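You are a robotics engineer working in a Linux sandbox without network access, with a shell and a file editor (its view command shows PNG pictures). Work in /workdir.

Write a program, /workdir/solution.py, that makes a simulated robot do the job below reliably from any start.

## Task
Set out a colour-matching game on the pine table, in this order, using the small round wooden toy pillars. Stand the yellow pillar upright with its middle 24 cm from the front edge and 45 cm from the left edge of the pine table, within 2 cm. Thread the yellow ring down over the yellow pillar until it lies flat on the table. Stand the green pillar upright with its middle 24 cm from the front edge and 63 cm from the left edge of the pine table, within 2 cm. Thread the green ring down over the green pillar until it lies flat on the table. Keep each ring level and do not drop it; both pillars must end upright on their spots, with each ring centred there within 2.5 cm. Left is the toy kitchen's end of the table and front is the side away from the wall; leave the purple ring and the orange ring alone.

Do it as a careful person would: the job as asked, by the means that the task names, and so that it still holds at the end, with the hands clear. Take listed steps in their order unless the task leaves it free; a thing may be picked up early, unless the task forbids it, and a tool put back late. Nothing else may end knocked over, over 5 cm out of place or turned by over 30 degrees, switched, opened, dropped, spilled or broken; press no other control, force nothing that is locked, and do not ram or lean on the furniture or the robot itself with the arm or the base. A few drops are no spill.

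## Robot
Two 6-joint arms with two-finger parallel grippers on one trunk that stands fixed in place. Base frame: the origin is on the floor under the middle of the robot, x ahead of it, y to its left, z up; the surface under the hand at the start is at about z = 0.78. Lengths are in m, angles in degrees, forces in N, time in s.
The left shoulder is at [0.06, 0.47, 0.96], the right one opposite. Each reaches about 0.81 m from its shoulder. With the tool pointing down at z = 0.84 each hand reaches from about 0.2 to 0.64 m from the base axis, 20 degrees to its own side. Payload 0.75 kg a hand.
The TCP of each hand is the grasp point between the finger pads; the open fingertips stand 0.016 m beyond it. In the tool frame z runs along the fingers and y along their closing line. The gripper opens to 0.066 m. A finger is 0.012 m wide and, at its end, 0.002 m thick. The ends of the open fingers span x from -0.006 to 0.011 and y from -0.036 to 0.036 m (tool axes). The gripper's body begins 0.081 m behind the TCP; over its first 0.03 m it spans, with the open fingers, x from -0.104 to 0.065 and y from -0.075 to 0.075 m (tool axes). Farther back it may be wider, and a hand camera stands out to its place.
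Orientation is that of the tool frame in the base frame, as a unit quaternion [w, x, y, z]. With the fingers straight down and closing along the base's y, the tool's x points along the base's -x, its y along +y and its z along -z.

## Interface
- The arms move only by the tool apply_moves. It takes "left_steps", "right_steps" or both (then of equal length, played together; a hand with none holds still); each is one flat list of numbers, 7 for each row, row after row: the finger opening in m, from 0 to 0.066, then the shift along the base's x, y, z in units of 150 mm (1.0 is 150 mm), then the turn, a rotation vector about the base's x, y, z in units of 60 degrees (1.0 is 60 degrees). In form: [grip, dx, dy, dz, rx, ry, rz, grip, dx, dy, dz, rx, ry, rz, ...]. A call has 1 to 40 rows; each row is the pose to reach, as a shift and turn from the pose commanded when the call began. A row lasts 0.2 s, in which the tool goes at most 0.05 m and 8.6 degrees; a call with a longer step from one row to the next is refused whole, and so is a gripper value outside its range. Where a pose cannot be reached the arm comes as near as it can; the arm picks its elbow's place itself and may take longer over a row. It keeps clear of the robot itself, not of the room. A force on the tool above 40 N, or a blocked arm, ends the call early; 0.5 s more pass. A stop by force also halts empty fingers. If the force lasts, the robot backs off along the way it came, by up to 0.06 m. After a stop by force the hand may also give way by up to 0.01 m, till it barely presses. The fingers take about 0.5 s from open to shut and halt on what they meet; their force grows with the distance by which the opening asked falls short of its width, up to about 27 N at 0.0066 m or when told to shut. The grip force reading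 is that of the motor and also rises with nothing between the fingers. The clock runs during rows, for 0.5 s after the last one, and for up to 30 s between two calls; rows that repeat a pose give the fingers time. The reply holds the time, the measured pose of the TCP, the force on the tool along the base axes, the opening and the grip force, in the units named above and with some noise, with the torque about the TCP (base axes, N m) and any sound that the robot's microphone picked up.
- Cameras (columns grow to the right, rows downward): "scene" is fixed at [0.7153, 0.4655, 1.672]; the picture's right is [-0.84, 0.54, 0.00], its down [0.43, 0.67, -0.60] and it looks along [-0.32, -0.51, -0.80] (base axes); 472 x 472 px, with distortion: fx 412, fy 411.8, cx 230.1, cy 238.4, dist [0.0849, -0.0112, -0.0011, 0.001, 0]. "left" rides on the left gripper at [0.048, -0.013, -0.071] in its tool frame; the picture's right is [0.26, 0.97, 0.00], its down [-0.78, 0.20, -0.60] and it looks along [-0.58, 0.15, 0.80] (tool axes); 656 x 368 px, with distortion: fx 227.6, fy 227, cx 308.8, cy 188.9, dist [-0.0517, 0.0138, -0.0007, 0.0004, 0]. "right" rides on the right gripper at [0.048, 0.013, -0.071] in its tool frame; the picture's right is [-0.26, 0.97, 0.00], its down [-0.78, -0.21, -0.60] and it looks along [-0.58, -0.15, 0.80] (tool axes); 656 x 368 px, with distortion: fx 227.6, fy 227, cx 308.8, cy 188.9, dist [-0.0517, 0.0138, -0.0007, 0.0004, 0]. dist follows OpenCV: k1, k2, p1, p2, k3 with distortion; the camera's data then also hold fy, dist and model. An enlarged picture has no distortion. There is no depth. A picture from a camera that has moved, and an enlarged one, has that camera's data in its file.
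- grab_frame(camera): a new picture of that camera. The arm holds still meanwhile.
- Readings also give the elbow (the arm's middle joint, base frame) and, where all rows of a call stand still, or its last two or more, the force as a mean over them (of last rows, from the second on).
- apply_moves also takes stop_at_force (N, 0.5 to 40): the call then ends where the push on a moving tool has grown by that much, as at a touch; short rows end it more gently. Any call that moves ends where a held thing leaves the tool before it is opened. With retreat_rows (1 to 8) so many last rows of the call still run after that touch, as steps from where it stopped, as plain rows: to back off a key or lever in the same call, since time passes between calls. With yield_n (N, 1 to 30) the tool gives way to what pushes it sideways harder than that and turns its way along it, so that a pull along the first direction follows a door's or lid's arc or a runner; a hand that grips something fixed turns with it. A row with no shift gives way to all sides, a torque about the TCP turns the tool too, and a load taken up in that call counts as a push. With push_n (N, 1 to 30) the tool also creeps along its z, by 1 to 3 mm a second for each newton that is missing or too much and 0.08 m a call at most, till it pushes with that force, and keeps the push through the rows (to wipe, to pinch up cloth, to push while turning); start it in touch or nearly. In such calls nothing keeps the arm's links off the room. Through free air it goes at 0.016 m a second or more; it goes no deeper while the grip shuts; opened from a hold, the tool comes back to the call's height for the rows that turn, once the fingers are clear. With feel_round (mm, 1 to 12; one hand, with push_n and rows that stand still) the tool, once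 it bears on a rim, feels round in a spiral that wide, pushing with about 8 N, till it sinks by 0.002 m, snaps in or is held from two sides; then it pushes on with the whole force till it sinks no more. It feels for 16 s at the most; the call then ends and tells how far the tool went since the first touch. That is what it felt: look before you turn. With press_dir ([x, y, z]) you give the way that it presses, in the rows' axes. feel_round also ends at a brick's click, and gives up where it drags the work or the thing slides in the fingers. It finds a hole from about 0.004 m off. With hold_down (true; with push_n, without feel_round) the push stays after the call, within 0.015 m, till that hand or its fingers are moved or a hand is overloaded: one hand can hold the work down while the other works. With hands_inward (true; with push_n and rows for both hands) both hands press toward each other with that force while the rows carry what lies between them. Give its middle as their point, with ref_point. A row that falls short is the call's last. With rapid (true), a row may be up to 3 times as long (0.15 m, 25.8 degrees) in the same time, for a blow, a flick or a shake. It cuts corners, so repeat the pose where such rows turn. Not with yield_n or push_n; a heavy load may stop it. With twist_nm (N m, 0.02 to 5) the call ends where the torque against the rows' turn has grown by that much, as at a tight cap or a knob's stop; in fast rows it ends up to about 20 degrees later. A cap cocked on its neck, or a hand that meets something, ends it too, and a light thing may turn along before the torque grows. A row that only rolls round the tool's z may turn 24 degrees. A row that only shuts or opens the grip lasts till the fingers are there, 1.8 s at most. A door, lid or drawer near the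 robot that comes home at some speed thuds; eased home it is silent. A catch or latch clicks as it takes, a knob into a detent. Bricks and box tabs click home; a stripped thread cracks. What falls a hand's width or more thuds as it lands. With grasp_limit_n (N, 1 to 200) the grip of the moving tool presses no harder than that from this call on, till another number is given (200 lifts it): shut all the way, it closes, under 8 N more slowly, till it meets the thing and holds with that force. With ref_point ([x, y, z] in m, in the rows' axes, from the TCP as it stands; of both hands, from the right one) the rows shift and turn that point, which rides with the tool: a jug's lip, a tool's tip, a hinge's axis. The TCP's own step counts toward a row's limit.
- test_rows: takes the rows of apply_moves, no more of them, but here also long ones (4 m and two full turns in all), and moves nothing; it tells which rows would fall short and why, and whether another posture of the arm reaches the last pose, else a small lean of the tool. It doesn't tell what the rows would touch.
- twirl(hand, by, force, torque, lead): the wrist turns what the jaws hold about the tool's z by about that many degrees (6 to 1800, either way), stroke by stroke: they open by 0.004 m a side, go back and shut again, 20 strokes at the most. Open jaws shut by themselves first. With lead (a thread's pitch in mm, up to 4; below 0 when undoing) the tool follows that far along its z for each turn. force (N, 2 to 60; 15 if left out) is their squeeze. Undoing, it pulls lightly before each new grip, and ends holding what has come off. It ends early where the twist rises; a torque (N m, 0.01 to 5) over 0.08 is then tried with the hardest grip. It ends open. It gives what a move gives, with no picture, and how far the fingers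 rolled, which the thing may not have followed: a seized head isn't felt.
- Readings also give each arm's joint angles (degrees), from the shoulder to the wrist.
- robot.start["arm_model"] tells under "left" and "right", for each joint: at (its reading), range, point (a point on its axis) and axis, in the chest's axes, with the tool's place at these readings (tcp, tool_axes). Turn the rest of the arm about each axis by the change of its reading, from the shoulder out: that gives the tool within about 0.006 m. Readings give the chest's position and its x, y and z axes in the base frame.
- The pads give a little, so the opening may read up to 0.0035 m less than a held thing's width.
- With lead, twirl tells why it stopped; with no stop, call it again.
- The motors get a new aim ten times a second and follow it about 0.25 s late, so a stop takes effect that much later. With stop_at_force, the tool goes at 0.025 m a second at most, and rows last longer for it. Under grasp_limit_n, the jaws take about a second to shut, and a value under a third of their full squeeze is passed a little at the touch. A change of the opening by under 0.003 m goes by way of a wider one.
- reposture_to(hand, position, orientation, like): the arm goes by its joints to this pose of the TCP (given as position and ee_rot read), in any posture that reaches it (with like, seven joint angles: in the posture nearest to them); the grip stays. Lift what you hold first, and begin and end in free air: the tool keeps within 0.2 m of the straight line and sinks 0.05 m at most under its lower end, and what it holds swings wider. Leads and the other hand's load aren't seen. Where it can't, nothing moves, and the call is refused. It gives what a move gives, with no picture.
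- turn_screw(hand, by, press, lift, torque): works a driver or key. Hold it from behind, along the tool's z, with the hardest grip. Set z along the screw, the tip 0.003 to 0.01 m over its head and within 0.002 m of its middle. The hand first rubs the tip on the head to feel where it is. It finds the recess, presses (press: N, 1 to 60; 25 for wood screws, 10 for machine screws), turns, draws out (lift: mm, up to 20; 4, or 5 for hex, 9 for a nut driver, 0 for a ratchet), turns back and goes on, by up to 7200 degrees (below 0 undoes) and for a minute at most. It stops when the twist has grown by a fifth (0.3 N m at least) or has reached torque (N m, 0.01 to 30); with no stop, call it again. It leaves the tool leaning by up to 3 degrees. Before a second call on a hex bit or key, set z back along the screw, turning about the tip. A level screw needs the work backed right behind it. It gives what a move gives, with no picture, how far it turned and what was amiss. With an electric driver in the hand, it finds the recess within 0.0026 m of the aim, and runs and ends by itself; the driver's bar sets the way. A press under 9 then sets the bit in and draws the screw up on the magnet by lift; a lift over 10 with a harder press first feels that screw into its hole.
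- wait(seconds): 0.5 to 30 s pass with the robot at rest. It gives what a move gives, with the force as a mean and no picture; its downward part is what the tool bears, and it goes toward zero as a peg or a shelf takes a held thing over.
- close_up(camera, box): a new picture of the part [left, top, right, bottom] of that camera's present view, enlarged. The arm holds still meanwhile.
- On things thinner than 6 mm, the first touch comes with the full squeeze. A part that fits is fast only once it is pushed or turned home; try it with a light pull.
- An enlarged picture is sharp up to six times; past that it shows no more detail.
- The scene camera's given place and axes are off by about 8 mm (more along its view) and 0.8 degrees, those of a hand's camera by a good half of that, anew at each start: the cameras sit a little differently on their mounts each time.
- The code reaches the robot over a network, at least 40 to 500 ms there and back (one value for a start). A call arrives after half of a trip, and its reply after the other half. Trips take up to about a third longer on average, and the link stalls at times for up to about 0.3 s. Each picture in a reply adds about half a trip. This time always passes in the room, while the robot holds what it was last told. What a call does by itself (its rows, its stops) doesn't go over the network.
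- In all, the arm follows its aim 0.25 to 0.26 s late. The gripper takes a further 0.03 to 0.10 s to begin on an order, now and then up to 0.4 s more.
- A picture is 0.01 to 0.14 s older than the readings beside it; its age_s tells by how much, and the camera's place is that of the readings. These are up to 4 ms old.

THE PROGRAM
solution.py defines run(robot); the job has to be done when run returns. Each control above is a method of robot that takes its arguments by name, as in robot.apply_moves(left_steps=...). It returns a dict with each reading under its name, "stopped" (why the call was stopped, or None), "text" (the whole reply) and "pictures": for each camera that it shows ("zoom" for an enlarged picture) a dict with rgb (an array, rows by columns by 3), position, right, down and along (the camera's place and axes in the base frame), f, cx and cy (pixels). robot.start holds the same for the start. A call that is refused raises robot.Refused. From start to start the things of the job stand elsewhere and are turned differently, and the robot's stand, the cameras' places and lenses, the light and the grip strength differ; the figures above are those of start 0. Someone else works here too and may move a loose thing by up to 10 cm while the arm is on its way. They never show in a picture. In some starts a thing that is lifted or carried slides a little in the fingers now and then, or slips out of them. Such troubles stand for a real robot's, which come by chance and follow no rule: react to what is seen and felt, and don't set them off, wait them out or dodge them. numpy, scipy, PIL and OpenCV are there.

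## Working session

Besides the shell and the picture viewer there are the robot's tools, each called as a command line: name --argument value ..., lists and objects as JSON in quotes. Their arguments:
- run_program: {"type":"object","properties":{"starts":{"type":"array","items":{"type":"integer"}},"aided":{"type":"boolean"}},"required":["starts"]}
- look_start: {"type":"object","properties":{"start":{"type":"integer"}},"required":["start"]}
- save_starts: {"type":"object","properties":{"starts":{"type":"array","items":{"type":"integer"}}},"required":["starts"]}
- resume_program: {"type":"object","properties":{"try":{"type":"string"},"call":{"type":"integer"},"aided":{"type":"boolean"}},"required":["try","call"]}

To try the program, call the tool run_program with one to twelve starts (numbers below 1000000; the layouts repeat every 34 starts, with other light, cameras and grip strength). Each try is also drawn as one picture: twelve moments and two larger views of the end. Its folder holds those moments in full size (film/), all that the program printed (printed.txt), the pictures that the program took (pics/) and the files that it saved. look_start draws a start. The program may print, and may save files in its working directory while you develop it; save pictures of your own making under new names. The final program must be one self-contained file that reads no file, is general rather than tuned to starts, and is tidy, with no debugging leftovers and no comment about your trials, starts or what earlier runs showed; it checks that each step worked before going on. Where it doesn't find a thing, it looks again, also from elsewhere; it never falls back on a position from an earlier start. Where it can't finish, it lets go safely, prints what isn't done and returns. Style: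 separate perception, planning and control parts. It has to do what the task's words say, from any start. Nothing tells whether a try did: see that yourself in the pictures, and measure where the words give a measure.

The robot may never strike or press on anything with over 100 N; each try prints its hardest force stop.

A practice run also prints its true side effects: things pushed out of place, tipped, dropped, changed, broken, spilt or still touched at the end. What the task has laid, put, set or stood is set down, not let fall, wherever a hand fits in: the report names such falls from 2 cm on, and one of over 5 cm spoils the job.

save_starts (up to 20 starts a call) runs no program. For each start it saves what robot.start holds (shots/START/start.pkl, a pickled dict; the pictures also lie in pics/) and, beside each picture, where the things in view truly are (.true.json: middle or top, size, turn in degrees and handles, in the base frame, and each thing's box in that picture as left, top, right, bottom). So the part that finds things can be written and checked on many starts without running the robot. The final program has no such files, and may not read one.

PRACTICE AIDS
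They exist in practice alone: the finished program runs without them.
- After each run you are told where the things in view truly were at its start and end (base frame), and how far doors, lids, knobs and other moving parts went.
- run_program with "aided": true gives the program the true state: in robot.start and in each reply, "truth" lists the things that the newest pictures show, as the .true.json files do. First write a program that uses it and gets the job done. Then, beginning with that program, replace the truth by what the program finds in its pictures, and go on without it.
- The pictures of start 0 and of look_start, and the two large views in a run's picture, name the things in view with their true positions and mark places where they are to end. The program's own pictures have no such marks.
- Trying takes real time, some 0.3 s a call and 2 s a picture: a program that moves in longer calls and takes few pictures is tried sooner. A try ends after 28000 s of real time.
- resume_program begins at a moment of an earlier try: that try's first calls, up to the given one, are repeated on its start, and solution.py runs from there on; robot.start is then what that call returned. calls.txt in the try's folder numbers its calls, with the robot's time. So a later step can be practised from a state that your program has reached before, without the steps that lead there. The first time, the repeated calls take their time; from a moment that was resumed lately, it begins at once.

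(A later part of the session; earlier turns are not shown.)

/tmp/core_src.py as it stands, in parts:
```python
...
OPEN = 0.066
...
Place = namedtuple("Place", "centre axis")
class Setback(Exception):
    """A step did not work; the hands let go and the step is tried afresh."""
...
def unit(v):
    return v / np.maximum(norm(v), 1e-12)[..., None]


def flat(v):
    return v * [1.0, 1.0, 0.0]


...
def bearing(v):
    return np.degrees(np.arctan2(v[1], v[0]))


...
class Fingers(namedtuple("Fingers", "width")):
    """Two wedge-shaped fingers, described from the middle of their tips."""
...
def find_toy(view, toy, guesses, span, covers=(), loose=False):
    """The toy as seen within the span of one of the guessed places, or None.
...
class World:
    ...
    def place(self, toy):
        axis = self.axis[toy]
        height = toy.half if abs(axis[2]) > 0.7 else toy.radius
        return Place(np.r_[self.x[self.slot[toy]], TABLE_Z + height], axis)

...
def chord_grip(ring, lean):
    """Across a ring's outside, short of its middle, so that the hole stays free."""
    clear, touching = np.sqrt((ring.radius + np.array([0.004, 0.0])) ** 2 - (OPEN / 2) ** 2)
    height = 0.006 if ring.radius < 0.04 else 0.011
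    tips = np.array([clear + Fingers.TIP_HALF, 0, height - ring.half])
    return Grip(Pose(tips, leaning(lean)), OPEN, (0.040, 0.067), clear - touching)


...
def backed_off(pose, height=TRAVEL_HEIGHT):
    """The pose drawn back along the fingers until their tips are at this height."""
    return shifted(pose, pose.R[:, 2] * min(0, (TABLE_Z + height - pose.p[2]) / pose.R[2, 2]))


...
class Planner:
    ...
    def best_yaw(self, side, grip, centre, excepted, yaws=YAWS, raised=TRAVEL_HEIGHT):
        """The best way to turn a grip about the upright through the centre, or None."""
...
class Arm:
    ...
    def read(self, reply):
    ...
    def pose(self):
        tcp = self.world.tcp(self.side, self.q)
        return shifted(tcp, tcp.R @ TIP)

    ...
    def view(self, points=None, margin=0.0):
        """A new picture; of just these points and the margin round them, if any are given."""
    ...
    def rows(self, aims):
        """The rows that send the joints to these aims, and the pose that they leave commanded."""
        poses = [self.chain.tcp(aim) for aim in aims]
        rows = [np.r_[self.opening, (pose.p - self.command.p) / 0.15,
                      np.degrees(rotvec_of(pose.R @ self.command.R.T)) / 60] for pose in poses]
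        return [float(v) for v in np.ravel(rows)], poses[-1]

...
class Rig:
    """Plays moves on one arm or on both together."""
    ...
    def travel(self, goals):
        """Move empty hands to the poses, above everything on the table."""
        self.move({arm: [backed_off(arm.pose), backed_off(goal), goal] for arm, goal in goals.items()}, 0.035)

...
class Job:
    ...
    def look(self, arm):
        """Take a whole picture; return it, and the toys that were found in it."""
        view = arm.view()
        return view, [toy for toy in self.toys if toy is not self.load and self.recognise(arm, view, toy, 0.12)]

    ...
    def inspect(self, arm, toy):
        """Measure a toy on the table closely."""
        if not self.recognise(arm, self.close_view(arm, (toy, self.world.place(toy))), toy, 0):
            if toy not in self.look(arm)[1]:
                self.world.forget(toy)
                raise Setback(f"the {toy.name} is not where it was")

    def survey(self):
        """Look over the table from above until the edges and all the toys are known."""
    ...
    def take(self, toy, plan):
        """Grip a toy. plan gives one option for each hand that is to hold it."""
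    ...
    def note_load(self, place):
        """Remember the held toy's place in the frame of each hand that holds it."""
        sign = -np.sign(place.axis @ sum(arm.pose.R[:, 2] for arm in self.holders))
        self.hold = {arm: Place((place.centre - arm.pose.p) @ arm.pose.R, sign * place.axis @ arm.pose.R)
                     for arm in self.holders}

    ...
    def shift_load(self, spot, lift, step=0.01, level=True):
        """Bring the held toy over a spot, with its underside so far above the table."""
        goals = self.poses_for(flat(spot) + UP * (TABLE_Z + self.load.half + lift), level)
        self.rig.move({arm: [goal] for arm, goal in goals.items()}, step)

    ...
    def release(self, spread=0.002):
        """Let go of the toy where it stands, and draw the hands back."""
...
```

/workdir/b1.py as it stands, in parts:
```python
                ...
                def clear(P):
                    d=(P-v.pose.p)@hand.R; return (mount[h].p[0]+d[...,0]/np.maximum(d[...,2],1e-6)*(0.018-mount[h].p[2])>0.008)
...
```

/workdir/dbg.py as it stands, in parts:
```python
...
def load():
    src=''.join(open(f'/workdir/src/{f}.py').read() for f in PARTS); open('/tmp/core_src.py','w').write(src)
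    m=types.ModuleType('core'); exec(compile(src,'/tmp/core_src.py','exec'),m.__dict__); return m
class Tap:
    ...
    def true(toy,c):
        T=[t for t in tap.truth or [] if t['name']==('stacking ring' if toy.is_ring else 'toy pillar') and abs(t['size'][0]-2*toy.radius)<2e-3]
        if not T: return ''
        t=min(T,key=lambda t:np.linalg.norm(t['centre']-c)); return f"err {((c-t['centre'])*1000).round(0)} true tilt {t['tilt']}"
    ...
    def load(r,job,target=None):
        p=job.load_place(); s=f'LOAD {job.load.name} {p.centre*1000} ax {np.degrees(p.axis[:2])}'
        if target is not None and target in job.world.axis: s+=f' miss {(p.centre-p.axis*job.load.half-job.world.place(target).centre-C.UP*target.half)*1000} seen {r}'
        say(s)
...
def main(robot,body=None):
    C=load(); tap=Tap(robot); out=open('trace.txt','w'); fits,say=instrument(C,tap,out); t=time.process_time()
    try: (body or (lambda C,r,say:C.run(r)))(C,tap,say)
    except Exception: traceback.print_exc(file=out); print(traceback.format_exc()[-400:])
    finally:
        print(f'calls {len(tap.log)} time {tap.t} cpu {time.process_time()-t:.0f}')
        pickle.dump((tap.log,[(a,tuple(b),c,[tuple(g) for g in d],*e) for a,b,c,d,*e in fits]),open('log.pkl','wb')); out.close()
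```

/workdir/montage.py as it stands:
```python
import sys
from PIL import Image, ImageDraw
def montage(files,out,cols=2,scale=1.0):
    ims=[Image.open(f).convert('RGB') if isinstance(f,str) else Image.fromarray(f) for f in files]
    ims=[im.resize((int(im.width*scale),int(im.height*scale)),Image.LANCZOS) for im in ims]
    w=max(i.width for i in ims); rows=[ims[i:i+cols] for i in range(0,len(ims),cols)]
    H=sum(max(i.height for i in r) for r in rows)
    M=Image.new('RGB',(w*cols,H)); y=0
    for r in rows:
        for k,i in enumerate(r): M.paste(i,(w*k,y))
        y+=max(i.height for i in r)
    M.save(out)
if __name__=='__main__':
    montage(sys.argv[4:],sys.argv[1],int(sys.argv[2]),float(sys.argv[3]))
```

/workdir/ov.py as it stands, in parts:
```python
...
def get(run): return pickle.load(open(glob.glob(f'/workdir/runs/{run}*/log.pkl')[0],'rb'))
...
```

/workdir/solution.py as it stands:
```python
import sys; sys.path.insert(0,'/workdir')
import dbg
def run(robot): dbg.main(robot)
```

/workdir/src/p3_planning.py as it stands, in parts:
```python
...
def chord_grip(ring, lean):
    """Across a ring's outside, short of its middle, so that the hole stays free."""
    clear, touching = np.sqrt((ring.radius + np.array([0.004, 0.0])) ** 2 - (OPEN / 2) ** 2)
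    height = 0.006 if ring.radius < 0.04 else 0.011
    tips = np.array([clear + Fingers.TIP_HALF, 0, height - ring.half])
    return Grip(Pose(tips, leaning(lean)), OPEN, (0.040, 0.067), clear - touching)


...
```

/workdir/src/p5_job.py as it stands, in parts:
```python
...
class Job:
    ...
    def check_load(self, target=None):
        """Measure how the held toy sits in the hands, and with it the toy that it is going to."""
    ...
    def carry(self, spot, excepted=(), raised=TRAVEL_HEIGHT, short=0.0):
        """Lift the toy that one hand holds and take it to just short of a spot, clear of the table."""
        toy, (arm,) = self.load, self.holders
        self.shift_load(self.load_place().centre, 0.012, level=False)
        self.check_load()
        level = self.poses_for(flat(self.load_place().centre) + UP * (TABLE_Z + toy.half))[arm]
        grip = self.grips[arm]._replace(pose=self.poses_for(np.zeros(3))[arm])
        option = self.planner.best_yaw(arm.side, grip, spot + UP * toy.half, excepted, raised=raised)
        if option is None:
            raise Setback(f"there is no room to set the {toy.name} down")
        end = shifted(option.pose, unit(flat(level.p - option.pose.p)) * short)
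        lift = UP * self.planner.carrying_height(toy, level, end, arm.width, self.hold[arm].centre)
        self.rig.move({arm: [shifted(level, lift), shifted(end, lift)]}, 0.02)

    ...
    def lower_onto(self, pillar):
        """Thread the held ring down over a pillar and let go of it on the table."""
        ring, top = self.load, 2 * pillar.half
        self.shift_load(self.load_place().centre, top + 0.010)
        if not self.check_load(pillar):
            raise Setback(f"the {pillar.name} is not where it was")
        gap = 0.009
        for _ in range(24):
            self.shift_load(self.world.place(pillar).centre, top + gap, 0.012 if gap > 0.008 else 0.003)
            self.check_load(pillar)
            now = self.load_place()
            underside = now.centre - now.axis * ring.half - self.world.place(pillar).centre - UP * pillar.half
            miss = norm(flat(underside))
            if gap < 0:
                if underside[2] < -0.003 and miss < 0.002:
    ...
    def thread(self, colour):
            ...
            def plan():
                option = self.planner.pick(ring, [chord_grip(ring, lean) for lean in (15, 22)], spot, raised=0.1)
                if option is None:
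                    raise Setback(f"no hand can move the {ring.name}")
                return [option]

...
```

View /workdir/view/m.png

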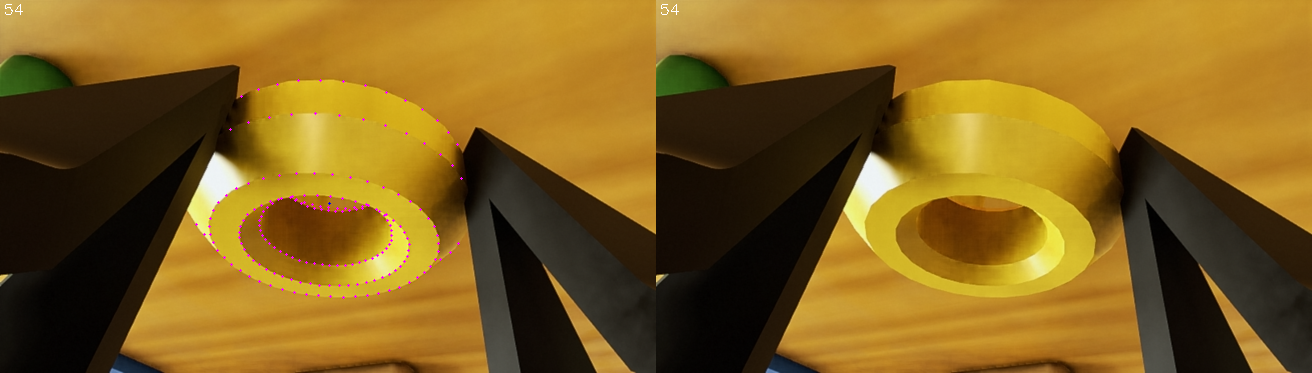

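```bash
cd /workdir; python3 - <<'E'
p='src/p5_job.py'; s=open(p).read()
s=s.replace('''        if not self.check_load(pillar):
            raise Setback(f"the {pillar.name} is not where it was")
        gap = 0.009''','''        self.check_load()
        gap = 0.009''')
open(p,'w').write(s)
E
```

```text
(no output)
```

run_program --starts '[0]' --aided true

```text
start 0: the program ran to its end; ended at 60 s after 45 calls; force stops 0; side effects: none; picture: runs/017_start0/film.png
truly, at the start (base frame, m): toy pillar middle [0.379, 0.08, 0.81], turned 107.0 degrees; pine table top [0.47, -0.245, 0.78], turned -90.0 degrees; stacking ring middle [0.391, 0.235, 0.793], turned 44.0 degrees; toy pillar middle [0.396, 0.027, 0.81], turned -36.0 degrees; stacking ring middle [0.368, -0.092, 0.793], turned 45.0 degrees; letter block X middle [0.486, -0.35, 0.799], turned -90.0 degrees; letter block V middle [0.555, -0.333, 0.799], turned -90.0 degrees; letter block W middle [0.386, -0.43, 0.799], turned -90.0 degrees; board book middle [0.646, -0.3, 0.788], turned -90.0 degrees; letter block Y middle [0.506, -0.43, 0.799], turned -90.0 degrees
truly, at the end (base frame, m): toy pillar middle [0.48, 0.11, 0.81], turned 106.0 degrees; pine table top [0.47, -0.245, 0.78], turned -90.0 degrees; stacking ring middle [0.419, 0.246, 0.793], turned 82.0 degrees; toy pillar middle [0.396, 0.027, 0.81], turned -36.0 degrees; stacking ring middle [0.368, -0.092, 0.793], turned 45.0 degrees; letter block W middle [0.386, -0.43, 0.799], turned -90.0 degrees; letter block X middle [0.486, -0.35, 0.799], turned -90.0 degrees; letter block Y middle [0.506, -0.43, 0.799], turned -90.0 degrees; board book middle [0.426, -0.56, 0.788], turned -84.0 degrees;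 letter block V middle [0.555, -0.333, 0.799], turned -90.0 degrees; toy car middle [0.679, 0.46, 0.802], turned -60.0 degrees; toy van middle [0.741, 0.341, 0.802], turned -110.0 degrees; wax crayon middle [0.6, -0.52, 0.786], turned -87.0 degrees; wax crayon middle [0.59, -0.55, 0.786], turned -92.0 degrees; wax crayon middle [0.58, -0.58, 0.786], turned -83.0 degrees; wax crayon middle [0.57, -0.61, 0.786], turned -87.0 degrees
  File "/tmp/core_src.py", line 1290, in run
    self.thread(colour)
    ~~~~~~~~~~~^^^^^^^^
  File "/tmp/core_src.py", line 1276, in thread
    self.take(ring, plan)
    ~~~~~~~~~^^^^^^^^^^^^
  File "/workdir/dbg.py", line 27, in g
    r=f(*a,**k)
  File "/tmp/core_src.py", line 1130, in take
    raise Setback(f"the fingers missed the {toy.name}")
core.Setback: the fingers missed the yellow ring

calls 46 time 59.9 cpu 8
```

```bash
cd /workdir; grep '^\[' runs/017_start0/trace.txt | sed -n '/lower_onto/,$p' | cut -c1-190 | head -120
```

```text
(no output)
```

```bash
cd /workdir; grep '^\[' runs/017_start0/trace.txt | tail -8 | cut -c1-190; grep -h -B3 "fingers.*[24][.7]" runs/015_start0/trace.txt | cut -c1-150 | head -40; sed -n 1,60p lab.py | head -5; grep -n "chord" -r *.py | head
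```

```text
[39 t53] move l [377.6 231.5 786. ] e [-2.6  3.7 -2.1] r 0.6 w 65.9 F [-5  4 -3]
[40 t54] move l [377.6 231.5 786. ] e [ 1.6 -0.6  1.3] r 0.3 w 65.9 F [ 3 -1 -3]
[41 t56] move l [377.6 231.5 786. ] e [-2.   1.2 -1. ] r 0.4 w 65.9 F [-3  4 -5]
[42 t56]    see yellow ring [401.1 238.4 793. ] ax [-0.1  0.8] hue 0.90 sh 0.79 sup 177/187/201 sd [0.3 0.2 0.3] d [-1.   0.4  0. ] err [10.  3.  0.] true tilt 0
[43 t58] move l [386.5 234.  786. ] e [ 0.2 -0.7  1.1] r 0.1 w 65.9 F [-1  0 -3]
[44 t59] fingers [('left', 0.064, 7.7)]
[45 t60] fingers [('left', 0.0, 20.5)]
[45 t60] SETBACK the fingers missed the yellow ring
[23 t28]    see yellow ring [401.7 238.7 792.8] ax [0.2 0.1] sc 0.92 sup 187/195/201 sd [0.3 0.2 0.3] d [-0.1 -0.2 -0.2] err [11.  4. -0.] true tilt 0
[24 t30] move l [386.4 234.7 786. ] e [ 0.1 -1.6  0.5] r 0.3 w 65.9 F [ 2 -2 -1]
[25 t30]    see yellow ring [402.1 238.5 792.8] ax [0.2 0.1] sc 0.93 sup 176/181/211 sd [0.4 0.3 0.4] d [ 0.2 -0.3 -0.2] err [11.  4. -0.] true tilt 0
[26 t32] fingers [('left', 0.0519, 27.0)]
--
[55 t64]    see yellow ring [411.6 239.5 792.8] ax [-0.1  0.1] sc 0.97 sup 210/214/216 sd [0.3 0.2 0.3] d [-0.5 -0.8 -0.2] err [11.  4. -0.] true tilt
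[56 t66] move l [397.9 248.1 786. ] e [-0.9  0.6 -1.2] r 0.1 w 65.9 F [-2  2  0]
[57 t66]    see yellow ring [411.8 240.  792.4] ax [0.1 0. ] sc 1.00 sup 195/196/214 sd [0.3 0.2 0.3] d [-0.1 -0.1 -0.6] err [11.  5. -1.] true tilt 0
[58 t67] fingers [('left', 0.0608, 27.2)]
import numpy as np, pickle, cv2
from vis import *
from kin import Chain
from devlib import q2R, rx, ry, rz, DOWN
np.set_printoptions(suppress=True,linewidth=170,precision=4)
```

```bash
cd /workdir; cat > e1.py <<'E'
import sys; sys.path.insert(0,'/workdir')
import dbg, numpy as np, pickle
def body(C,tap,say):
    job=C.Job(tap); job.survey()
    ring=job.rings['yellow']; arm=job.arms['left']; rows=[]; last=[None]
    def tr():
        v=arm.view(); T=[t for t in tap.truth if t['name']=='stacking ring' and abs(t['size'][0]-.0696)<2e-3][0]
        f=C.find_toy(v,ring,[last[0]],0.015,[(C.Fingers(arm.width),arm.pose)],True)
        h=C.unit(C.flat(arm.pose.R[:,0])); rel=(T['turn']-C.bearing(-h))%90
        if not f: return [rel,np.nan,np.nan,arm.width*1000]
        last[0]=C.Place(f.centre,f.axis); d=f.centre-arm.pose.p
        return [rel,-d@h*1000,d@arm.pose.R[:,1]*1000,arm.width*1000]
    f0=C.Rig.fingers; row=[]
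    def fingers(rig,o,**k):
        if o[arm]==0 and k['grasp_limit_n']==6:
            last[0]=job.world.place(ring); row.extend(tr())
        f0(rig,o,**k)
        if o[arm]==0: row.extend(tr())
    C.Rig.fingers=fingers
    rng=np.random.default_rng(1); home=job.world.place(ring).centre
    for i in range(30):
        lean=(0,15,27)[i%3]; row.clear()
        c=job.world.place(ring).centre
        yaw=np.clip((C.bearing(c-home)-180+180)%360-180,-50,20)%360 if 0 else 0
        yaw=rng.uniform(110,200)
        try:
            job.take(ring,lambda:[job.planner.best_yaw('left',C.chord_grip(ring,lean),job.world.place(ring).centre,(ring,),[yaw]) or job.planner.best_yaw('left',C.chord_grip(ring,lean),job.world.place(ring).centre,(ring,))])
            job.note_load(last[0]); job.shift_load(home,0.003,0.01,level=False);job.shift_load(home,0.0,0.01,level=False); job.inspect(job.release(0.005)[0],ring)
        except C.Setback as e:
            job.load=None; job.holders=[]; job.rig.fingers({arm:C.OPEN}); job.rig.travel({arm:C.backed_off(arm.pose,.15)}); job.look(arm)
            if ring not in job.world.axis: break
        if len(row)==12:
            print(lean,' | '.join('%2.0f b%4.1f s%4.1f w%4.1f'%tuple(row[j:j+4]) for j in (0,4,8))); rows.append([lean]+row)
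    pickle.dump(rows,open('rows.pkl','wb'))
def run(robot): dbg.main(robot,body)
E
cp e1.py solution.py; python3 -c "
import json,glob;print(json.load(open(glob.glob('shots/0/pics/*left*.true.json')[0])).__repr__()[:600])"
```

```text
{'time_s': 0.0, 'things': [{'name': 'toy pillar', 'centre': [0.379, 0.08, 0.81], 'size': [0.03, 0.03, 0.06], 'yaw': 107.0, 'tilt': 0, 'foot_top_z': [0.78, 0.84], 'box': [165, 40, 207, 74]}, {'name': 'pine table', 'top': [0.47, -0.245, 0.78], 'size': [0.85, 0.42], 'yaw': -90.0}, {'name': 'stacking ring', 'centre': [0.391, 0.235, 0.793], 'size': [0.07, 0.07, 0.026], 'yaw': 44.0, 'tilt': 0, 'foot_top_z': [0.78, 0.806], 'box': [277, 63, 325, 114]}, {'name': 'toy pillar', 'centre': [0.396, 0.027, 0.81], 'size': [0.03, 0.03, 0.06], 'yaw': -36.0, 'tilt': 0, 'foot_top_z': [0.78, 0.84], 'box': [121, 45
```

```bash
cd /workdir; sed -i "s/T\['turn'\]/T['yaw']/" e1.py; cp e1.py solution.py
```

```text
(no output)
```

run_program --starts '[0]' --aided true

```text
start 0: the program ran to its end; ended at 719 s after 609 calls; force stops 0; side effects: none; picture: runs/018_start0/film.png
truly, at the start (base frame, m): toy pillar middle [0.379, 0.08, 0.81], turned 107.0 degrees; pine table top [0.47, -0.245, 0.78], turned -90.0 degrees; stacking ring middle [0.391, 0.235, 0.793], turned 44.0 degrees; toy pillar middle [0.396, 0.027, 0.81], turned -36.0 degrees; stacking ring middle [0.368, -0.092, 0.793], turned 45.0 degrees; letter block X middle [0.486, -0.35, 0.799], turned -90.0 degrees; letter block V middle [0.555, -0.333, 0.799], turned -90.0 degrees; letter block W middle [0.386, -0.43, 0.799], turned -90.0 degrees; board book middle [0.646, -0.3, 0.788], turned -90.0 degrees; letter block Y middle [0.506, -0.43, 0.799], turned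 -90.0 degrees
truly, at the end (base frame, m): toy pillar middle [0.379, 0.08, 0.81], turned 107.0 degrees; pine table top [0.47, -0.245, 0.78], turned -90.0 degrees; stacking ring middle [0.395, 0.235, 0.793], turned 15.0 degrees; toy pillar middle [0.396, 0.027, 0.81], turned -36.0 degrees; stacking ring middle [0.368, -0.092, 0.793], turned 45.0 degrees; letter block W middle [0.386, -0.43, 0.799], turned -90.0 degrees; letter block X middle [0.486, -0.35, 0.799], turned -90.0 degrees; letter block Y middle [0.506, -0.43, 0.799], turned -90.0 degrees; board book middle [0.426, -0.56, 0.788], turned -84.0 degrees; letter block V middle [0.555, -0.333, 0.799], turned -90.0 degrees; wax crayon middle [0.6, -0.52, 0.786], turned -87.0 degrees; wax crayon middle [0.59, -0.55, 0.786], turned -92.0 degrees; wax crayon middle [0.58, -0.58, 0.786], turned -83.0 degrees; wax crayon middle [0.57, -0.61, 0.786], turned -87.0 degrees; wax crayon middle [0.56, -0.64, 0.786], turned -87.0 degrees; board book middle [0.646, -0.3, 0.788], turned -90.0 degrees
0 68 b15.8 s 0.7 w65.9 | 69 b15.9 s 0.2 w64.4 | 69 b15.9 s 0.2 w64.0
15 30 b15.2 s 1.1 w65.9 | 29 b15.2 s 1.0 w64.4 | 52 b nan s nan w 0.0
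27 68 b17.4 s 0.6 w65.9 | 68 b17.4 s 0.4 w64.4 | 68 b17.4 s 0.3 w63.2
0 54 b16.7 s 0.0 w65.9 | 54 b16.8 s-1.2 w62.8 | 54 b16.7 s-1.2 w62.4
15 21 b18.3 s 0.0 w65.9 | 21 b18.3 s-0.3 w64.4 | 21 b18.2 s-0.1 w63.2
27 69 b15.8 s 0.9 w65.9 | 69 b15.5 s 0.6 w64.4 | 69 b15.5 s 0.6 w63.6
0 64 b17.7 s-0.0 w65.9 | 62 b18.5 s-0.8 w63.6 | 62 b18.5 s-0.8 w63.2
15  9 b15.8 s-0.6 w65.9 |  8 b16.5 s-0.4 w60.8 |  3 b19.2 s 0.0 w57.3
27 59 b16.7 s 0.7 w65.9 | 52 b21.1 s 0.6 w56.9 | 45 b24.3 s 0.3 w52.6
0 24 b18.5 s-0.2 w65.9 | 25 b19.1 s 0.3 w63.6 | 25 b19.0 s 0.3 w63.2
15 49 b17.1 s-1.7 w65.9 | 48 b17.1 s-0.1 w59.7 | 49 b17.0 s-0.2 w58.9
27 46 b17.1 s 0.0 w65.9 | 46 b16.2 s-0.1 w60.1 | 46 b16.3 s-0.0 w59.3
0 86 b18.2 s-0.2 w65.9 | 86 b18.1 s 0.3 w60.8 | 86 b18.1 s 0.2 w60.1
15 45 b16.4 s-1.2 w65.9 | 45 b16.4 s-0.0 w60.1 | 45 b16.3 s-0.0 w59.7
27 46 b16.8 s 1.2 w65.9 | 46 b17.1 s-0.0 w59.3 | 46 b17.1 s-0.0 w58.9
0 75 b18.2 s-0.0 w65.9 | 76 b18.7 s 0.8 w62.4 | 76 b18.7 s 0.8 w62.0
15 15 b17.4 s 0.3 w65.9 |  7 b22.0 s 0.6 w56.6 |  3 b24.3 s 0.5 w53.4
27 34 b17.2 s-0.5 w65.9 | 34 b18.9 s-0.1 w59.3 | 42 b22.8 s-0.1 w53.8
0  4 b16.9 s 0.4 w65.9 |  4 b16.9 s-0.7 w62.0 |  2 b17.9 s-0.4 w60.5
15 87 b16.7 s 1.0 w65.9 | 87 b16.1 s 0.1 w60.5 | 87 b16.0 s 0.1 w60.1
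27 43 b16.1 s 1.1 w65.9 | 43 b16.4 s 0.1 w60.1 | 43 b16.2 s 0.1 w59.3
0 85 b15.5 s-0.1 w65.9 | 85 b15.5 s 0.7 w63.2 | 87 b16.7 s 0.2 w61.2
15 68 b16.6 s-0.5 w65.9 | 67 b16.7 s 0.1 w64.4 | 67 b16.7 s 0.1 w63.6
27 23 b17.2 s-0.7 w65.9 | 23 b17.2 s-0.1 w64.4 | 23 b17.2 s-0.0 w63.6
0 24 b18.4 s-0.4 w65.9 | 25 b18.9 s 0.2 w63.6 | 25 b18.8 s 0.3 w63.2
15 46 b15.6 s-0.2 w65.9 | 46 b16.1 s-0.1 w60.5 | 46 b16.0 s-0.1 w59.7
27 41 b15.6 s-1.0 w65.9 | 41 b15.4 s 0.2 w60.8 | 41 b15.3 s 0.2 w60.1
0 86 b15.3 s 1.3 w65.9 | 86 b15.3 s 0.5 w63.2 | 86 b15.4 s 0.4 w62.4
15  6 b15.4 s-0.3 w65.9 |  6 b15.3 s-0.5 w62.0 |  1 b17.6 s-0.1 w58.9
27 18 b16.2 s-0.7 w65.9 |  9 b21.1 s 0.6 w56.9 | 88 b26.0 s-0.3 w51.1
calls 610 time 718.9 cpu 50
```

```bash
cd /workdir; python3 - <<'E'
p='src/p3_planning.py'; s=open(p).read()
s=s.replace("np.sqrt((ring.radius + np.array([0.004, 0.0])) ** 2 - (OPEN / 2) ** 2)","np.sqrt(np.array([ring.radius + 0.004, 0.965 * ring.radius]) ** 2 - (OPEN / 2) ** 2)")
open(p,'w').write(s)
p='src/p5_job.py'; s=open(p).read()
s=s.replace("for lean in (15, 22)]","for lean in (0, 6)]")
open(p,'w').write(s)
E
cat > main.py <<'E'
import sys; sys.path.insert(0,'/workdir')
import dbg
def run(robot): dbg.main(robot)
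E
cp main.py solution.py; sed -i 's/print(traceback.format_exc()\[-400:\])/print(traceback.format_exc()[-130:])/' dbg.py; grep -h -i "wall\|pinch" runs/0{0,1}*/printed.txt | head -12
```

```text
=== pinch right 0.098 55 (0.0045, 0.0035)
=== pinch right 0.098 48 (0.005, 0.003)
```

run_program --starts '[0]' --aided true

```text
start 0: the program ran to its end; ended at 204 s after 158 calls; force stops 0; side effects: stack ring is still touched; picture: runs/019_start0/film.png
truly, at the start (base frame, m): toy pillar middle [0.379, 0.08, 0.81], turned 107.0 degrees; pine table top [0.47, -0.245, 0.78], turned -90.0 degrees; stacking ring middle [0.391, 0.235, 0.793], turned 44.0 degrees; toy pillar middle [0.396, 0.027, 0.81], turned -36.0 degrees; stacking ring middle [0.368, -0.092, 0.793], turned 45.0 degrees; letter block X middle [0.486, -0.35, 0.799], turned -90.0 degrees; letter block V middle [0.555, -0.333, 0.799], turned -90.0 degrees; letter block W middle [0.386, -0.43, 0.799], turned -90.0 degrees; board book middle [0.646, -0.3, 0.788], turned -90.0 degrees; letter block Y middle [0.506, -0.43, 0.799], turned -90.0 degrees
truly, at the end (base frame, m): toy pillar middle [0.484, 0.108, 0.81], turned 109.0 degrees; pine table top [0.47, -0.245, 0.78], turned -90.0 degrees; stacking ring middle [0.484, 0.109, 0.793], turned 30.0 degrees; toy pillar middle [0.486, -0.06, 0.81], turned -52.0 degrees; stacking ring middle [0.411, -0.062, 0.796], turned 55.0 degrees; letter block X middle [0.486, -0.35, 0.799], turned -90.0 degrees; letter block V middle [0.555, -0.333, 0.799], turned -90.0 degrees; board book middle [0.646, -0.3, 0.788], turned -90.0 degrees; letter block W middle [0.386, -0.43, 0.799], turned -90.0 degrees; letter block Y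 middle [0.506, -0.43, 0.799], turned -90.0 degrees; letter block I middle [0.779, -0.105, 0.803], turned -92.0 degrees; letter block A middle [0.779, 0.014, 0.803], turned -87.0 degrees; letter block M middle [0.779, -0.159, 0.803], turned -90.0 degrees; letter block E middle [0.779, -0.047, 0.803], turned -95.0 degrees; letter block R middle [0.779, -0.218, 0.803], turned -96.0 degrees; letter block J middle [0.837, -0.103, 0.803], turned -83.0 degrees
ack: a move was stopped (stopped in row 5 (right hand): the held thing left the tool; the commanded pose is now the measured one)

calls 159 time 204.2 cpu 17
```

```bash
cd /workdir; grep '^\[' runs/019_start0/trace.txt | sed -n '/take yellow ring/,$p' | sed 's/ true tilt/ tt/; s/sup [0-9/]* //; s/sd \[[^]]*\] //' | cut -c1-170 | head -70
```

```text
[38 t50] == take yellow ring
[39 t52] move l [379.4 251.1 870. ] e [3.  0.1 6.5] r 0.9 w 65.9 F [-4  3 -4] | r [ 300.  -399.6 1000. ] e [-0.6 -0.4  1. ] r 0.2 w 65.9 F [-3 -1 -8]
[40 t52]    see yellow ring [400.3 238.6 790.5] ax [0.1 0.9] hue 1.00 sh 0.82 d [-1.   0.3 -2.5] err [ 9.  4. -3.] tt 0
[40 t52]    see yellow pillar [493.5 112.9 812.1] ax [-0.2  0.5] hue 0.80 sh 0.75 d [-0.6 -2.1  2.1] err [11.  3.  2.] tt 0
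[41 t55] move l [378.  252.1 821. ] e [-2.3  0.9  1.3] r 0.3 w 65.9 F [-1  1 -3]
[42 t56] move l [378.  252.1 821. ] e [ 1.  -1.2  0.8] r 0.5 w 65.9 F [ 1 -3 -3]
[43 t56]    see yellow ring [399.5 239.6 791.9] ax [-0.1  0.6] hue 1.00 sh 0.94 d [-0.5  0.3 -1.1] err [ 8.  5. -1.] tt 0
[44 t58] move l [377.8 252.3 786. ] e [-2.5  1.9 -1.6] r 0.4 w 65.9 F [-6  4 -3]
[45 t60] move l [377.8 252.3 786. ] e [ 1.3 -1.2  0.8] r 0.3 w 65.9 F [-1  1 -3]
[46 t61] move l [377.8 252.3 786. ] e [-1.5  0.8 -1. ] r 0.2 w 65.9 F [-1  1 -4]
[47 t61]    see yellow ring [399.4 239.5 793.1] ax [-0.2  0.5] hue 0.98 sh 0.91 d [-0.4 -0.1  0.1] err [8. 5. 0.] tt 0
[48 t63] move l [389.9 245.1 786. ] e [ 0.6 -0.7 -0.2] r 0.2 w 65.9 F [-2  0 -3]
[49 t64] fingers [('left', 0.0651, 6.1)]
[50 t66] fingers [('left', 0.0647, 25.8)]
[50 t66] == carry
[51 t67] move l [391.  243.9 797.6] e [ 2.  -0.8  1.4] r 0.5 w 64.7 F [ 2 -1 -1]
[52 t67]    see yellow ring [402.9 238.6 806. ] ax [-0.7  0.6] hue 1.00 sh 0.88 d [ 1.3 -0.1 -0.4] err [9. 5. 0.] tt 1
[52 t67] LOAD yellow ring [402.9 238.6 806. ] ax [-0.7  0.6]
[53 t70] move l [443.2 177.4 798.2] e [-0.5 -0.1 -5.1] r 0.4 w 64.7 F [ 9 -7 -2]
[53 t70] == lower_onto yellow pillar
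[54 t72] move l [442.8 177.3 856.2] e [-0.4  1.5 -2.7] r 0.3 w 64.7 F [11 -8 -1]
[55 t72]    see yellow ring [450.9 171.8 860.2] ax [ 0.1 -0.3] hue 0.96 sh 0.90 d [ 0. -0. -0.] err [ 9.  6. -1.] tt 1
[55 t72] LOAD yellow ring [450.9 171.8 860.2] ax [ 0.1 -0.3]
[56 t75] move l [485.  121.4 855.2] e [ 0.2  1.7 -1.1] r 0.6 w 64.7 F [ 5 -4  1]
[57 t75]    see yellow ring [493.7 116.2 860.9] ax [-0.  -0.1] hue 1.00 sh 0.90 d [ 0. -0. -0.] err [11.  6. -1.] tt 1
[57 t75]    MISS yellow pillar
[57 t75] LOAD yellow ring [493.7 116.2 860.9] ax [-0.  -0.1] miss [0.3 1.8 7.9] seen False
[58 t77] move l [484.9 121.4 852.2] e [0.4 0.6 1.7] r 0.0 w 64.7 F [-15  14  -5]
[59 t77]    see yellow ring [493.8 115.  860.7] ax [0. 0.] hue 1.00 sh 0.89 d [ 0. -0. -0.] err [11.  6. -1.] tt 0
[59 t77]    MISS yellow pillar
[59 t77] LOAD yellow ring [493.8 115.  860.7] ax [0. 0.] miss [0.4 0.5 7.7] seen False
[60 t79] move l [484.8 121.4 849.3] e [ 0.5  0.1 -2.1] r 0.2 w 64.7 F [ 8 -6  1]
[61 t79]    see yellow ring [494.  114.5 853.9] ax [ 0.1 -0.1] hue 1.00 sh 0.91 d [0. 0. 0.] err [11.  7. -1.] tt 1
[61 t79]    MISS yellow pillar
[61 t79] LOAD yellow ring [494.  114.5 853.9] ax [ 0.1 -0.1] miss [0.5 0.1 0.9] seen False
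[62 t81] move l [484.8 121.4 840.2] e [ 0.7 -0.9  5. ] r 0.7 w 64.7 F [ 13 -10   6]
[63 t81]    see yellow ring [494.  113.5 852.1] ax [-0.5  0.2] hue 1.00 sh 0.91 d [-0. -0. -0.] err [10.  6. -1.] tt 0
[63 t81]    MISS yellow pillar
[63 t81] LOAD yellow ring [494.  113.5 852.1] ax [-0.5  0.2] miss [ 0.7 -0.9 -0.9] seen False
[64 t82] move l [484.9 121.4 855.2] e [-1.  -0.4 -5.2] r 0.3 w 64.7 F [ 16 -14   1]
[65 t82]    see yellow ring [492.5 114.1 856.8] ax [ 0.3 -0. ] hue 1.00 sh 0.90 d [0. 0. 0.] err [10.  6. -1.] tt 1
[65 t82]    MISS yellow pillar
[65 t82] LOAD yellow ring [492.5 114.1 856.8] ax [ 0.3 -0. ] miss [-1.  -0.4  3.8] seen False
[66 t84] move l [484.9 121.3 852.2] e [ 0.1 -0.  -0.9] r 0.2 w 64.7 F [ 7 -6 -1]
[67 t84]    see yellow ring [493.5 114.4 858.1] ax [ 0.  -0.2] hue 1.00 sh 0.90 d [-0. -0.  0.] err [11.  6. -1.] tt 1
[67 t84]    MISS yellow pillar
[67 t84] LOAD yellow ring [493.5 114.4 858.1] ax [ 0.  -0.2] miss [ 0.1 -0.   5.1] seen False
[68 t86] move l [484.9 121.3 849.2] e [-1.   0.4 -1.7] r 0.2 w 64.7 F [ 3 -2 -2]
[69 t86]    see yellow ring [492.5 114.8 854.3] ax [ 0.  -0.2] hue 1.00 sh 0.91 d [ 0. -0. -0.] err [10.  6. -1.] tt 1
[69 t86]    MISS yellow pillar
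[69 t86] LOAD yellow ring [492.5 114.8 854.3] ax [ 0.  -0.2] miss [-1.   0.4  1.3] seen False
[70 t88] move l [484.8 121.3 849.2] e [-0.5 -0.1 -0.7] r 0.1 w 64.7 F [ 19 -16   0]
[71 t88]    see yellow ring [492.9 114.4 855.3] ax [-0. -0.] hue 1.00 sh 0.90 d [-0.  0.  0.] err [10.  6. -1.] tt 0
[71 t88]    MISS yellow pillar
[71 t88] LOAD yellow ring [492.9 114.4 855.3] ax [-0. -0.] miss [-0.5 -0.   2.3] seen False
[72 t90] move l [484.9 121.3 840.2] e [ 0.2 -0.7  4.7] r 0.3 w 64.7 F [ 2 -2  2]
[73 t90]    see yellow ring [493.6 113.7 851.8] ax [-0.2  0.2] hue 1.00 sh 0.93 d [ 0. -0. -0.] err [11.  6. -1.] tt 0
[73 t90]    MISS yellow pillar
[73 t90] LOAD yellow ring [493.6 113.7 851.8] ax [-0.2  0.2] miss [ 0.2 -0.7 -1.2] seen False
[74 t92] move l [484.9 121.3 855.2] e [ 0.5 -0.5  0.2] r 0.1 w 64.7 F [ 4 -3 -1]
[75 t92]    see yellow ring [494.  114.  862.2] ax [-0.  -0.1] hue 1.00 sh 0.88 d [-0. -0. -0.] err [11.  6. -1.] tt 1
[75 t92]    MISS yellow pillar
[75 t92] LOAD yellow ring [494.  114.  862.2] ax [-0.  -0.1] miss [ 0.5 -0.5  9.2] seen False
[76 t93] move l [484.9 121.3 852.2] e [ 0.3 -1.1  0.8] r 0.2 w 64.7 F [ 8 -7  1]
[77 t93]    see yellow ring [493.7 113.4 859.8] ax [0.1 0.2] hue 1.00 sh 0.88 d [ 0.  0. -0.] err [11.  6. -1.] tt 0
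[77 t93]    MISS yellow pillar
[77 t93] LOAD yellow ring [493.7 113.4 859.8] ax [0.1 0.2] miss [ 0.3 -1.1  6.8] seen False
[78 t95] move l [484.9 121.3 849.2] e [-1.3  0.6 -0.1] r 0.2 w 64.7 F [-13  10  -4]
[79 t95]    see yellow ring [492.2 115.  855.9] ax [ 0.2 -0.1] hue 1.00 sh 0.90 d [ 0. -0.  0.] err [10.  6. -1.] tt 1
[79 t95]    MISS yellow pillar
```

```bash
cd /workdir; cat > tr.sh <<'E'
# tr.sh RUN FROM TO [grep -v pattern]
grep '^\[' runs/$1*/trace.txt | awk -v a=$2 -v b=$3 '{n=substr($1,2)+0; if(n>=a&&n<=b)print}' | sed 's/ true tilt/ tt/; s/sup [0-9/]* //; s/sd \[[^]]*\] //; s/ t[0-9]*\]/]/; s/  */ /g; s/\[ /[/g; s/yellow /y/; s/green /g/' | grep -v "${4:-zzzz}" | cut -c1-190
E
bash tr.sh 019 80 122 'see\|MISS' | head -50; echo; bash tr.sh 019 140 160; python3 ov.py 019 3 0.75 57 61 63
```

```text
[80] move l [484.9 121.3 849.2] e [-0.6 -0.2 -0.9] r 0.1 w 64.7 F [3 -2 -1]
[82] move l [484.8 121.3 840.2] e [-0.8 0.8 -0.5] r 0.2 w 64.7 F [0 1 -2]
[84] move l [484.8 121.3 830.2] e [-0.3 -0.5 -1.2] r 0.1 w 64.7 F [-13 10 -5]
[85] move l [484.8 121.3 816.2] e [-0.4 -1.1 0.3] r 0.2 w 64.7 F [-4 2 -3]
[86] move l [484.8 121.3 802.2] e [0. 0.9 -0.3] r 0.2 w 64.7 F [-11 10 -4]
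[87] move l [484.9 121.4 791.2] e [0.1 -0.1 -0.1] r 0.1 w 64.7 F [0 0 -2]
[88] LOAD yring [493.5 114.4 798. ] ax [0.2 0. ]
[89] move l [485. 121.4 785.1] e [0.3 0.3 1.3] r 0.1 w 64.7 F [-13 11 -3]
[89] == release
[89] put yring
[90] fingers [('left', 0.0659, 0.1)]
[91] move l [485.7 121. 819.9] e [1.4 0. -0.1] r 0.2 w 65.9 F [16 -12 1]
[92] move l [486.4 121.1 870. ] e [2.1 -0. 1.3] r 0.4 w 65.9 F [15 -13 3]
[93] == take gpillar
[94] move l [300. 399.4 1000. ] e [1.8 2.6 12.1] r 2.3 w 65.9 F [-4 1 0] | r [398.4 17.1 870. ] e [-3.2 -1.4 -9.5] r 0.9 w 53.8 F [4 4 1]
[96] move r [400.1 20.7 855. ] e [-1.1 0.9 -3. ] r 0.4 w 53.8 F [7 10 2]
[97] move r [400.1 20.7 855. ] e [-0.6 0.8 0.4] r 0.2 w 53.8 F [2 3 0]
[99] move r [406.3 31.3 810. ] e [-2.3 -2.2 -3.4] r 0.4 w 53.8 F [9 12 -1]
[100] move r [406.3 31.3 810. ] e [0.3 -0.3 0.5] r 0.2 w 53.8 F [-6 -8 -1]
[102] fingers [('right', 0.0293, 5.6)]
[103] fingers [('right', 0.0285, 25.9)]
[103] == carry
[104] move r [407.3 31.6 823.9] e [-0.4 -0.3 -3.2] r 0.4 w 28.5 F [2 4 -3]
[105] LOAD gpillar [406.4 30.6 819.2] ax [-0.6 -0. ]
[106] move r [492.6 -60.6 823.5] e [-3. -1.2 -5. ] r 0.8 w 28.5 F [-7 -5 -4]
[106] == set_down
[107] move r [492.6 -60.6 817.5] e [-0.7 0.3 0.7] r 0.1 w 28.5 F [-7 -6 -3]
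[108] LOAD gpillar [491.1 -60.8 816.6] ax [0. -0.1]
[109] move r [492.6 -60.6 813.5] e [1.6 0.8 2.6] r 0.3 w 28.5 F [-10 -10 -3]
[110] move r [494.2 -59.8 810.5] e [2.9 2.3 4.4] r 0.9 w 28.5 F [-2 -2 -2]
[111] move r [497.1 -57.5 810.5] e [-0.2 0.8 1. ] r 0.1 w 28.5 F [11 9 0]
[111] == release
[111] put gpillar
[112] fingers [('right', 0.0534, 0.1)]
[113] move r [492.9 -61.3 834.9] e [-3. -2.4 -5.2] r 0.8 w 53.4 F [-4 -3 -4]
[114] move r [483.2 -70.8 870. ] e [1.3 1.6 4. ] r 0.3 w 53.4 F [-10 -9 -4]
[115] == take gring
[116] move l [300. 399.4 1000. ] e [0.4 -0.5 0.1] r 0.4 w 65.9 F [3 0 -3] | r [397.5 -116.6 870. ] e [1.1 0.1 4.4] r 0.7 w 48.4 F [-7 -8 -3]
[118] move r [399.9 -113.6 821. ] e [-1.3 -2.3 -1.2] r 0.5 w 48.4 F [-5 -6 -4]
[119] move r [399.9 -113.6 821. ] e [2.8 2.9 2.8] r 0.5 w 48.4 F [9 8 0]
[120] move r [399.9 -113.6 821. ] e [-1.7 -2. -1. ] r 0.4 w 48.4 F [-4 -4 -3]
[122] move r [401.5 -111.8 793. ] e [-0.6 0.4 -1.8] r 0.2 w 48.4 F [-1 0 -2]

[140] move l [411.2 5.7 821. ] e [-2.8 1.6 -1.1] r 0.8 w 65.9 F [4 -2 -1] | r [411.2 -121.1 821. ] e [-6.1 -0.5 -0.6] r 2.0 w 65.5 F [8 5 -2]
[141] move l [411.2 5.7 821. ] e [-1. 0.1 -0.3] r 0.3 w 65.9 F [-1 1 -3] | r [411.2 -121.1 821. ] e [-5.9 -1.5 -0.9] r 1.6 w 65.5 F [-3 -1 -2]
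[142] move l [411.2 5.7 821. ] e [-0.1 -0.3 -0.1] r 0.4 w 65.9 F [-2 3 -1] | r [411.2 -121.1 821. ] e [-1.1 -0.9 0.2] r 0.6 w 65.5 F [8 5 1]
[143] see gring [410.9 -57.6 793.9] ax [-0.7 0.2] hue 0.86 sh 0.76 d [-0.3 0.1 0.9] err [9. 3. 1.] tt 0
[144] see gring [410.3 -57.5 793.3] ax [-0.4 -0.1] hue 1.00 sh 0.91 d [-0.6 0. 0.3] err [8. 4. 0.] tt 0
[145] move l [410.8 -11.3 791. ] e [-1.5 1.4 0.1] r 0.4 w 65.9 F [-10 10 0] | r [410.8 -103.5 791. ] e [-1.4 -2.5 -2.3] r 0.4 w 65.5 F [-1 -2 -2]
[146] move l [410.8 -11.3 791. ] e [0.1 -0.4 -0.8] r 0.1 w 65.9 F [7 -7 -1] | r [410.8 -103.5 791. ] e [-0.3 1.4 3. ] r 0.3 w 65.5 F [1 1 -1]
[147] move l [410.8 -11.3 791. ] e [-2.4 1.2 -4. ] r 0.3 w 65.9 F [-4 5 -4] | r [410.8 -103.5 791. ] e [-2.7 -0.4 -1.7] r 0.7 w 65.5 F [-1 0 -1]
[148] see gring [410.4 -57.2 793.2] ax [-0.4 0.2] hue 0.92 sh 0.76 d [-0.3 0.2 0.2] err [8. 4. 0.] tt 0
[149] see gring [409.4 -57.4 792.9] ax [-0.1 -0.2] hue 1.00 sh 0.88 d [-1.1 -0.3 -0.1] err [7. 4. -0.] tt 0
[150] move l [410.3 -11.1 791. ] e [0.5 -1.3 -0. ] r 0.5 w 65.9 F [1 0 -2] | r [410.3 -103.3 791. ] e [1. -0.9 -0.6] r 0.4 w 65.5 F [-1 -1 -3]
[151] move l [410.3 -11.1 791. ] e [1.6 -1. 0.5] r 0.6 w 65.9 F [8 -8 -4] | r [410.3 -103.3 791. ] e [-0.8 0.7 0.8] r 0.3 w 65.5 F [1 0 -2]
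[152] move l [410.3 -11.1 791. ] e [-1.4 -0.5 -0. ] r 0.5 w 65.9 F [6 -7 -2] | r [410.3 -103.3 791. ] e [1.1 0.1 0.1] r 0.4 w 65.5 F [3 3 -1]
[153] see gring [410.3 -56.9 793. ] ax [-0.2 0.1] hue 0.82 sh 0.76 d [-0. 0.3 -0. ] err [8. 4. -0.] tt 0
[154] see gring [410.2 -57. 792.9] ax [-0.1 -0.1] hue 1.00 sh 0.88 d [-0. 0.1 -0.1] err [8. 4. -0.] tt 0
[155] move l [410.2 -18.6 791. ] e [1.1 0.8 1.3] r 0.6 w 65.9 F [-9 9 -1] | r [410.2 -95.5 791. ] e [0.4 -0.1 -0.1] r 0.4 w 65.5 F [4 2 -2]
[156] fingers [('left', 0.0538, 3.8), ('right', 0.0526, 4.1)]
[157] fingers [('left', 0.0472, 10.5), ('right', 0.0452, 9.6)]
[158] SETBACK a move was stopped (stopped in row 5 (right hand): the held thing left the tool; the commanded pose is now the measured one)
```

View /workdir/view/m.png

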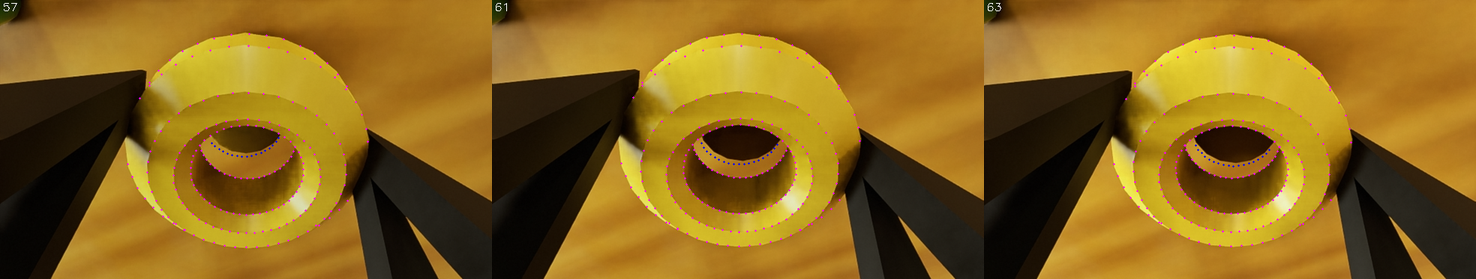

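```bash
cd /workdir; python3 - <<'E'
from ov import *
log,fits=get('019')
for i in range(155,159):
    n,k,r=log[i]; print(i,n,{a:b for a,b in k.items() if 'steps' not in a},r['stopped'])
    for s in ('left','right'): print('  ',s,np.array(r[s+'_position'])*1000,r[s+'_width'],r[s+'_grasp_force'],r[s+'_contact_force'],r[s+'_ee_rot'])
print(r['text'][:600])
E
python3 ov.py 019 2 0.75 153 154; python3 -c "
from PIL import Image;import glob
f=sorted(glob.glob('runs/019_start0/film/*'));print(f[-4:])
a=Image.open('runs/019_start0/film.png');print(a.size)"
```

```text
155 apply_moves {} None
   left [404.3 -17.7 812.1] 0.0659 0.1 [-9.0, 9.2, -0.7] [0.176, 0.668, 0.694, -0.203]
   right [ 401.9 -104.9  807. ] 0.0655 0.3 [4.3, 1.5, -2.2] [-0.168, 0.684, -0.682, -0.197]
156 apply_moves {'grasp_limit_n': 6} None
   left [408.  -14.  812.2] 0.0538 3.8 [-9.3, 13.8, -0.1] [0.176, 0.668, 0.695, -0.2]
   right [ 403.8 -107.9  806.4] 0.0526 4.1 [4.7, -0.3, 0.2] [0.168, -0.682, 0.685, 0.195]
157 apply_moves {'grasp_limit_n': 12} None
   left [410.5 -12.3 811.5] 0.0472 10.5 [3.6, 3.1, -0.1] [0.177, 0.669, 0.693, -0.198]
   right [ 406.8 -111.9  806. ] 0.0452 9.6 [2.9, -4.8, 1.2] [0.168, -0.681, 0.686, 0.192]
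158 apply_moves {} stopped in row 5 (right hand): the held thing left the tool; the commanded pose is now the measured one
   left [411.8  -8.7 815.7] 0.0281 0.2 [1.7, 0.3, 0.8] [0.173, 0.67, 0.695, -0.196]
   right [ 411.4 -117.1  813. ] 0.025 0.8 [7.6, 0.1, 1.8] [0.169, -0.679, 0.689, 0.189]
time_s: 204.2
left_position: [0.4118, -0.0087, 0.8157]
left_ee_rot: [0.173, 0.67, 0.695, -0.196]
left_contact_force: [1.7, 0.3, 0.8]
left_torque: [0.02, 0.07, -0.03]
left_width: 0.0281
left_grasp_force: 0.2
left_joint angles: [46.7, 45.2, 0.0, 72.9, 31.3, 44.3, -60.6]
left_elbow: [0.2351, 0.285, 1.1289]
right_position: [0.4114, -0.1171, 0.813]
right_ee_rot: [0.169, -0.679, 0.689, 0.189]
right_contact_force: [7.6, 0.1, 1.8]
right_torque: [-0.17, 0.25, 0.11]
right_width: 0.025
right_grasp_force: 0.8
right_joint angles: [35.6, 32.2, 0.0, 98.4, 40.1, 39.8, -82.9]
right_elbow: [0.2309, -0.3479, 1.1
['runs/019_start0/film/08_136s.png', 'runs/019_start0/film/09_160s.png', 'runs/019_start0/film/10_180s.png', 'runs/019_start0/film/11_204s.png']
(1280, 1000)
```

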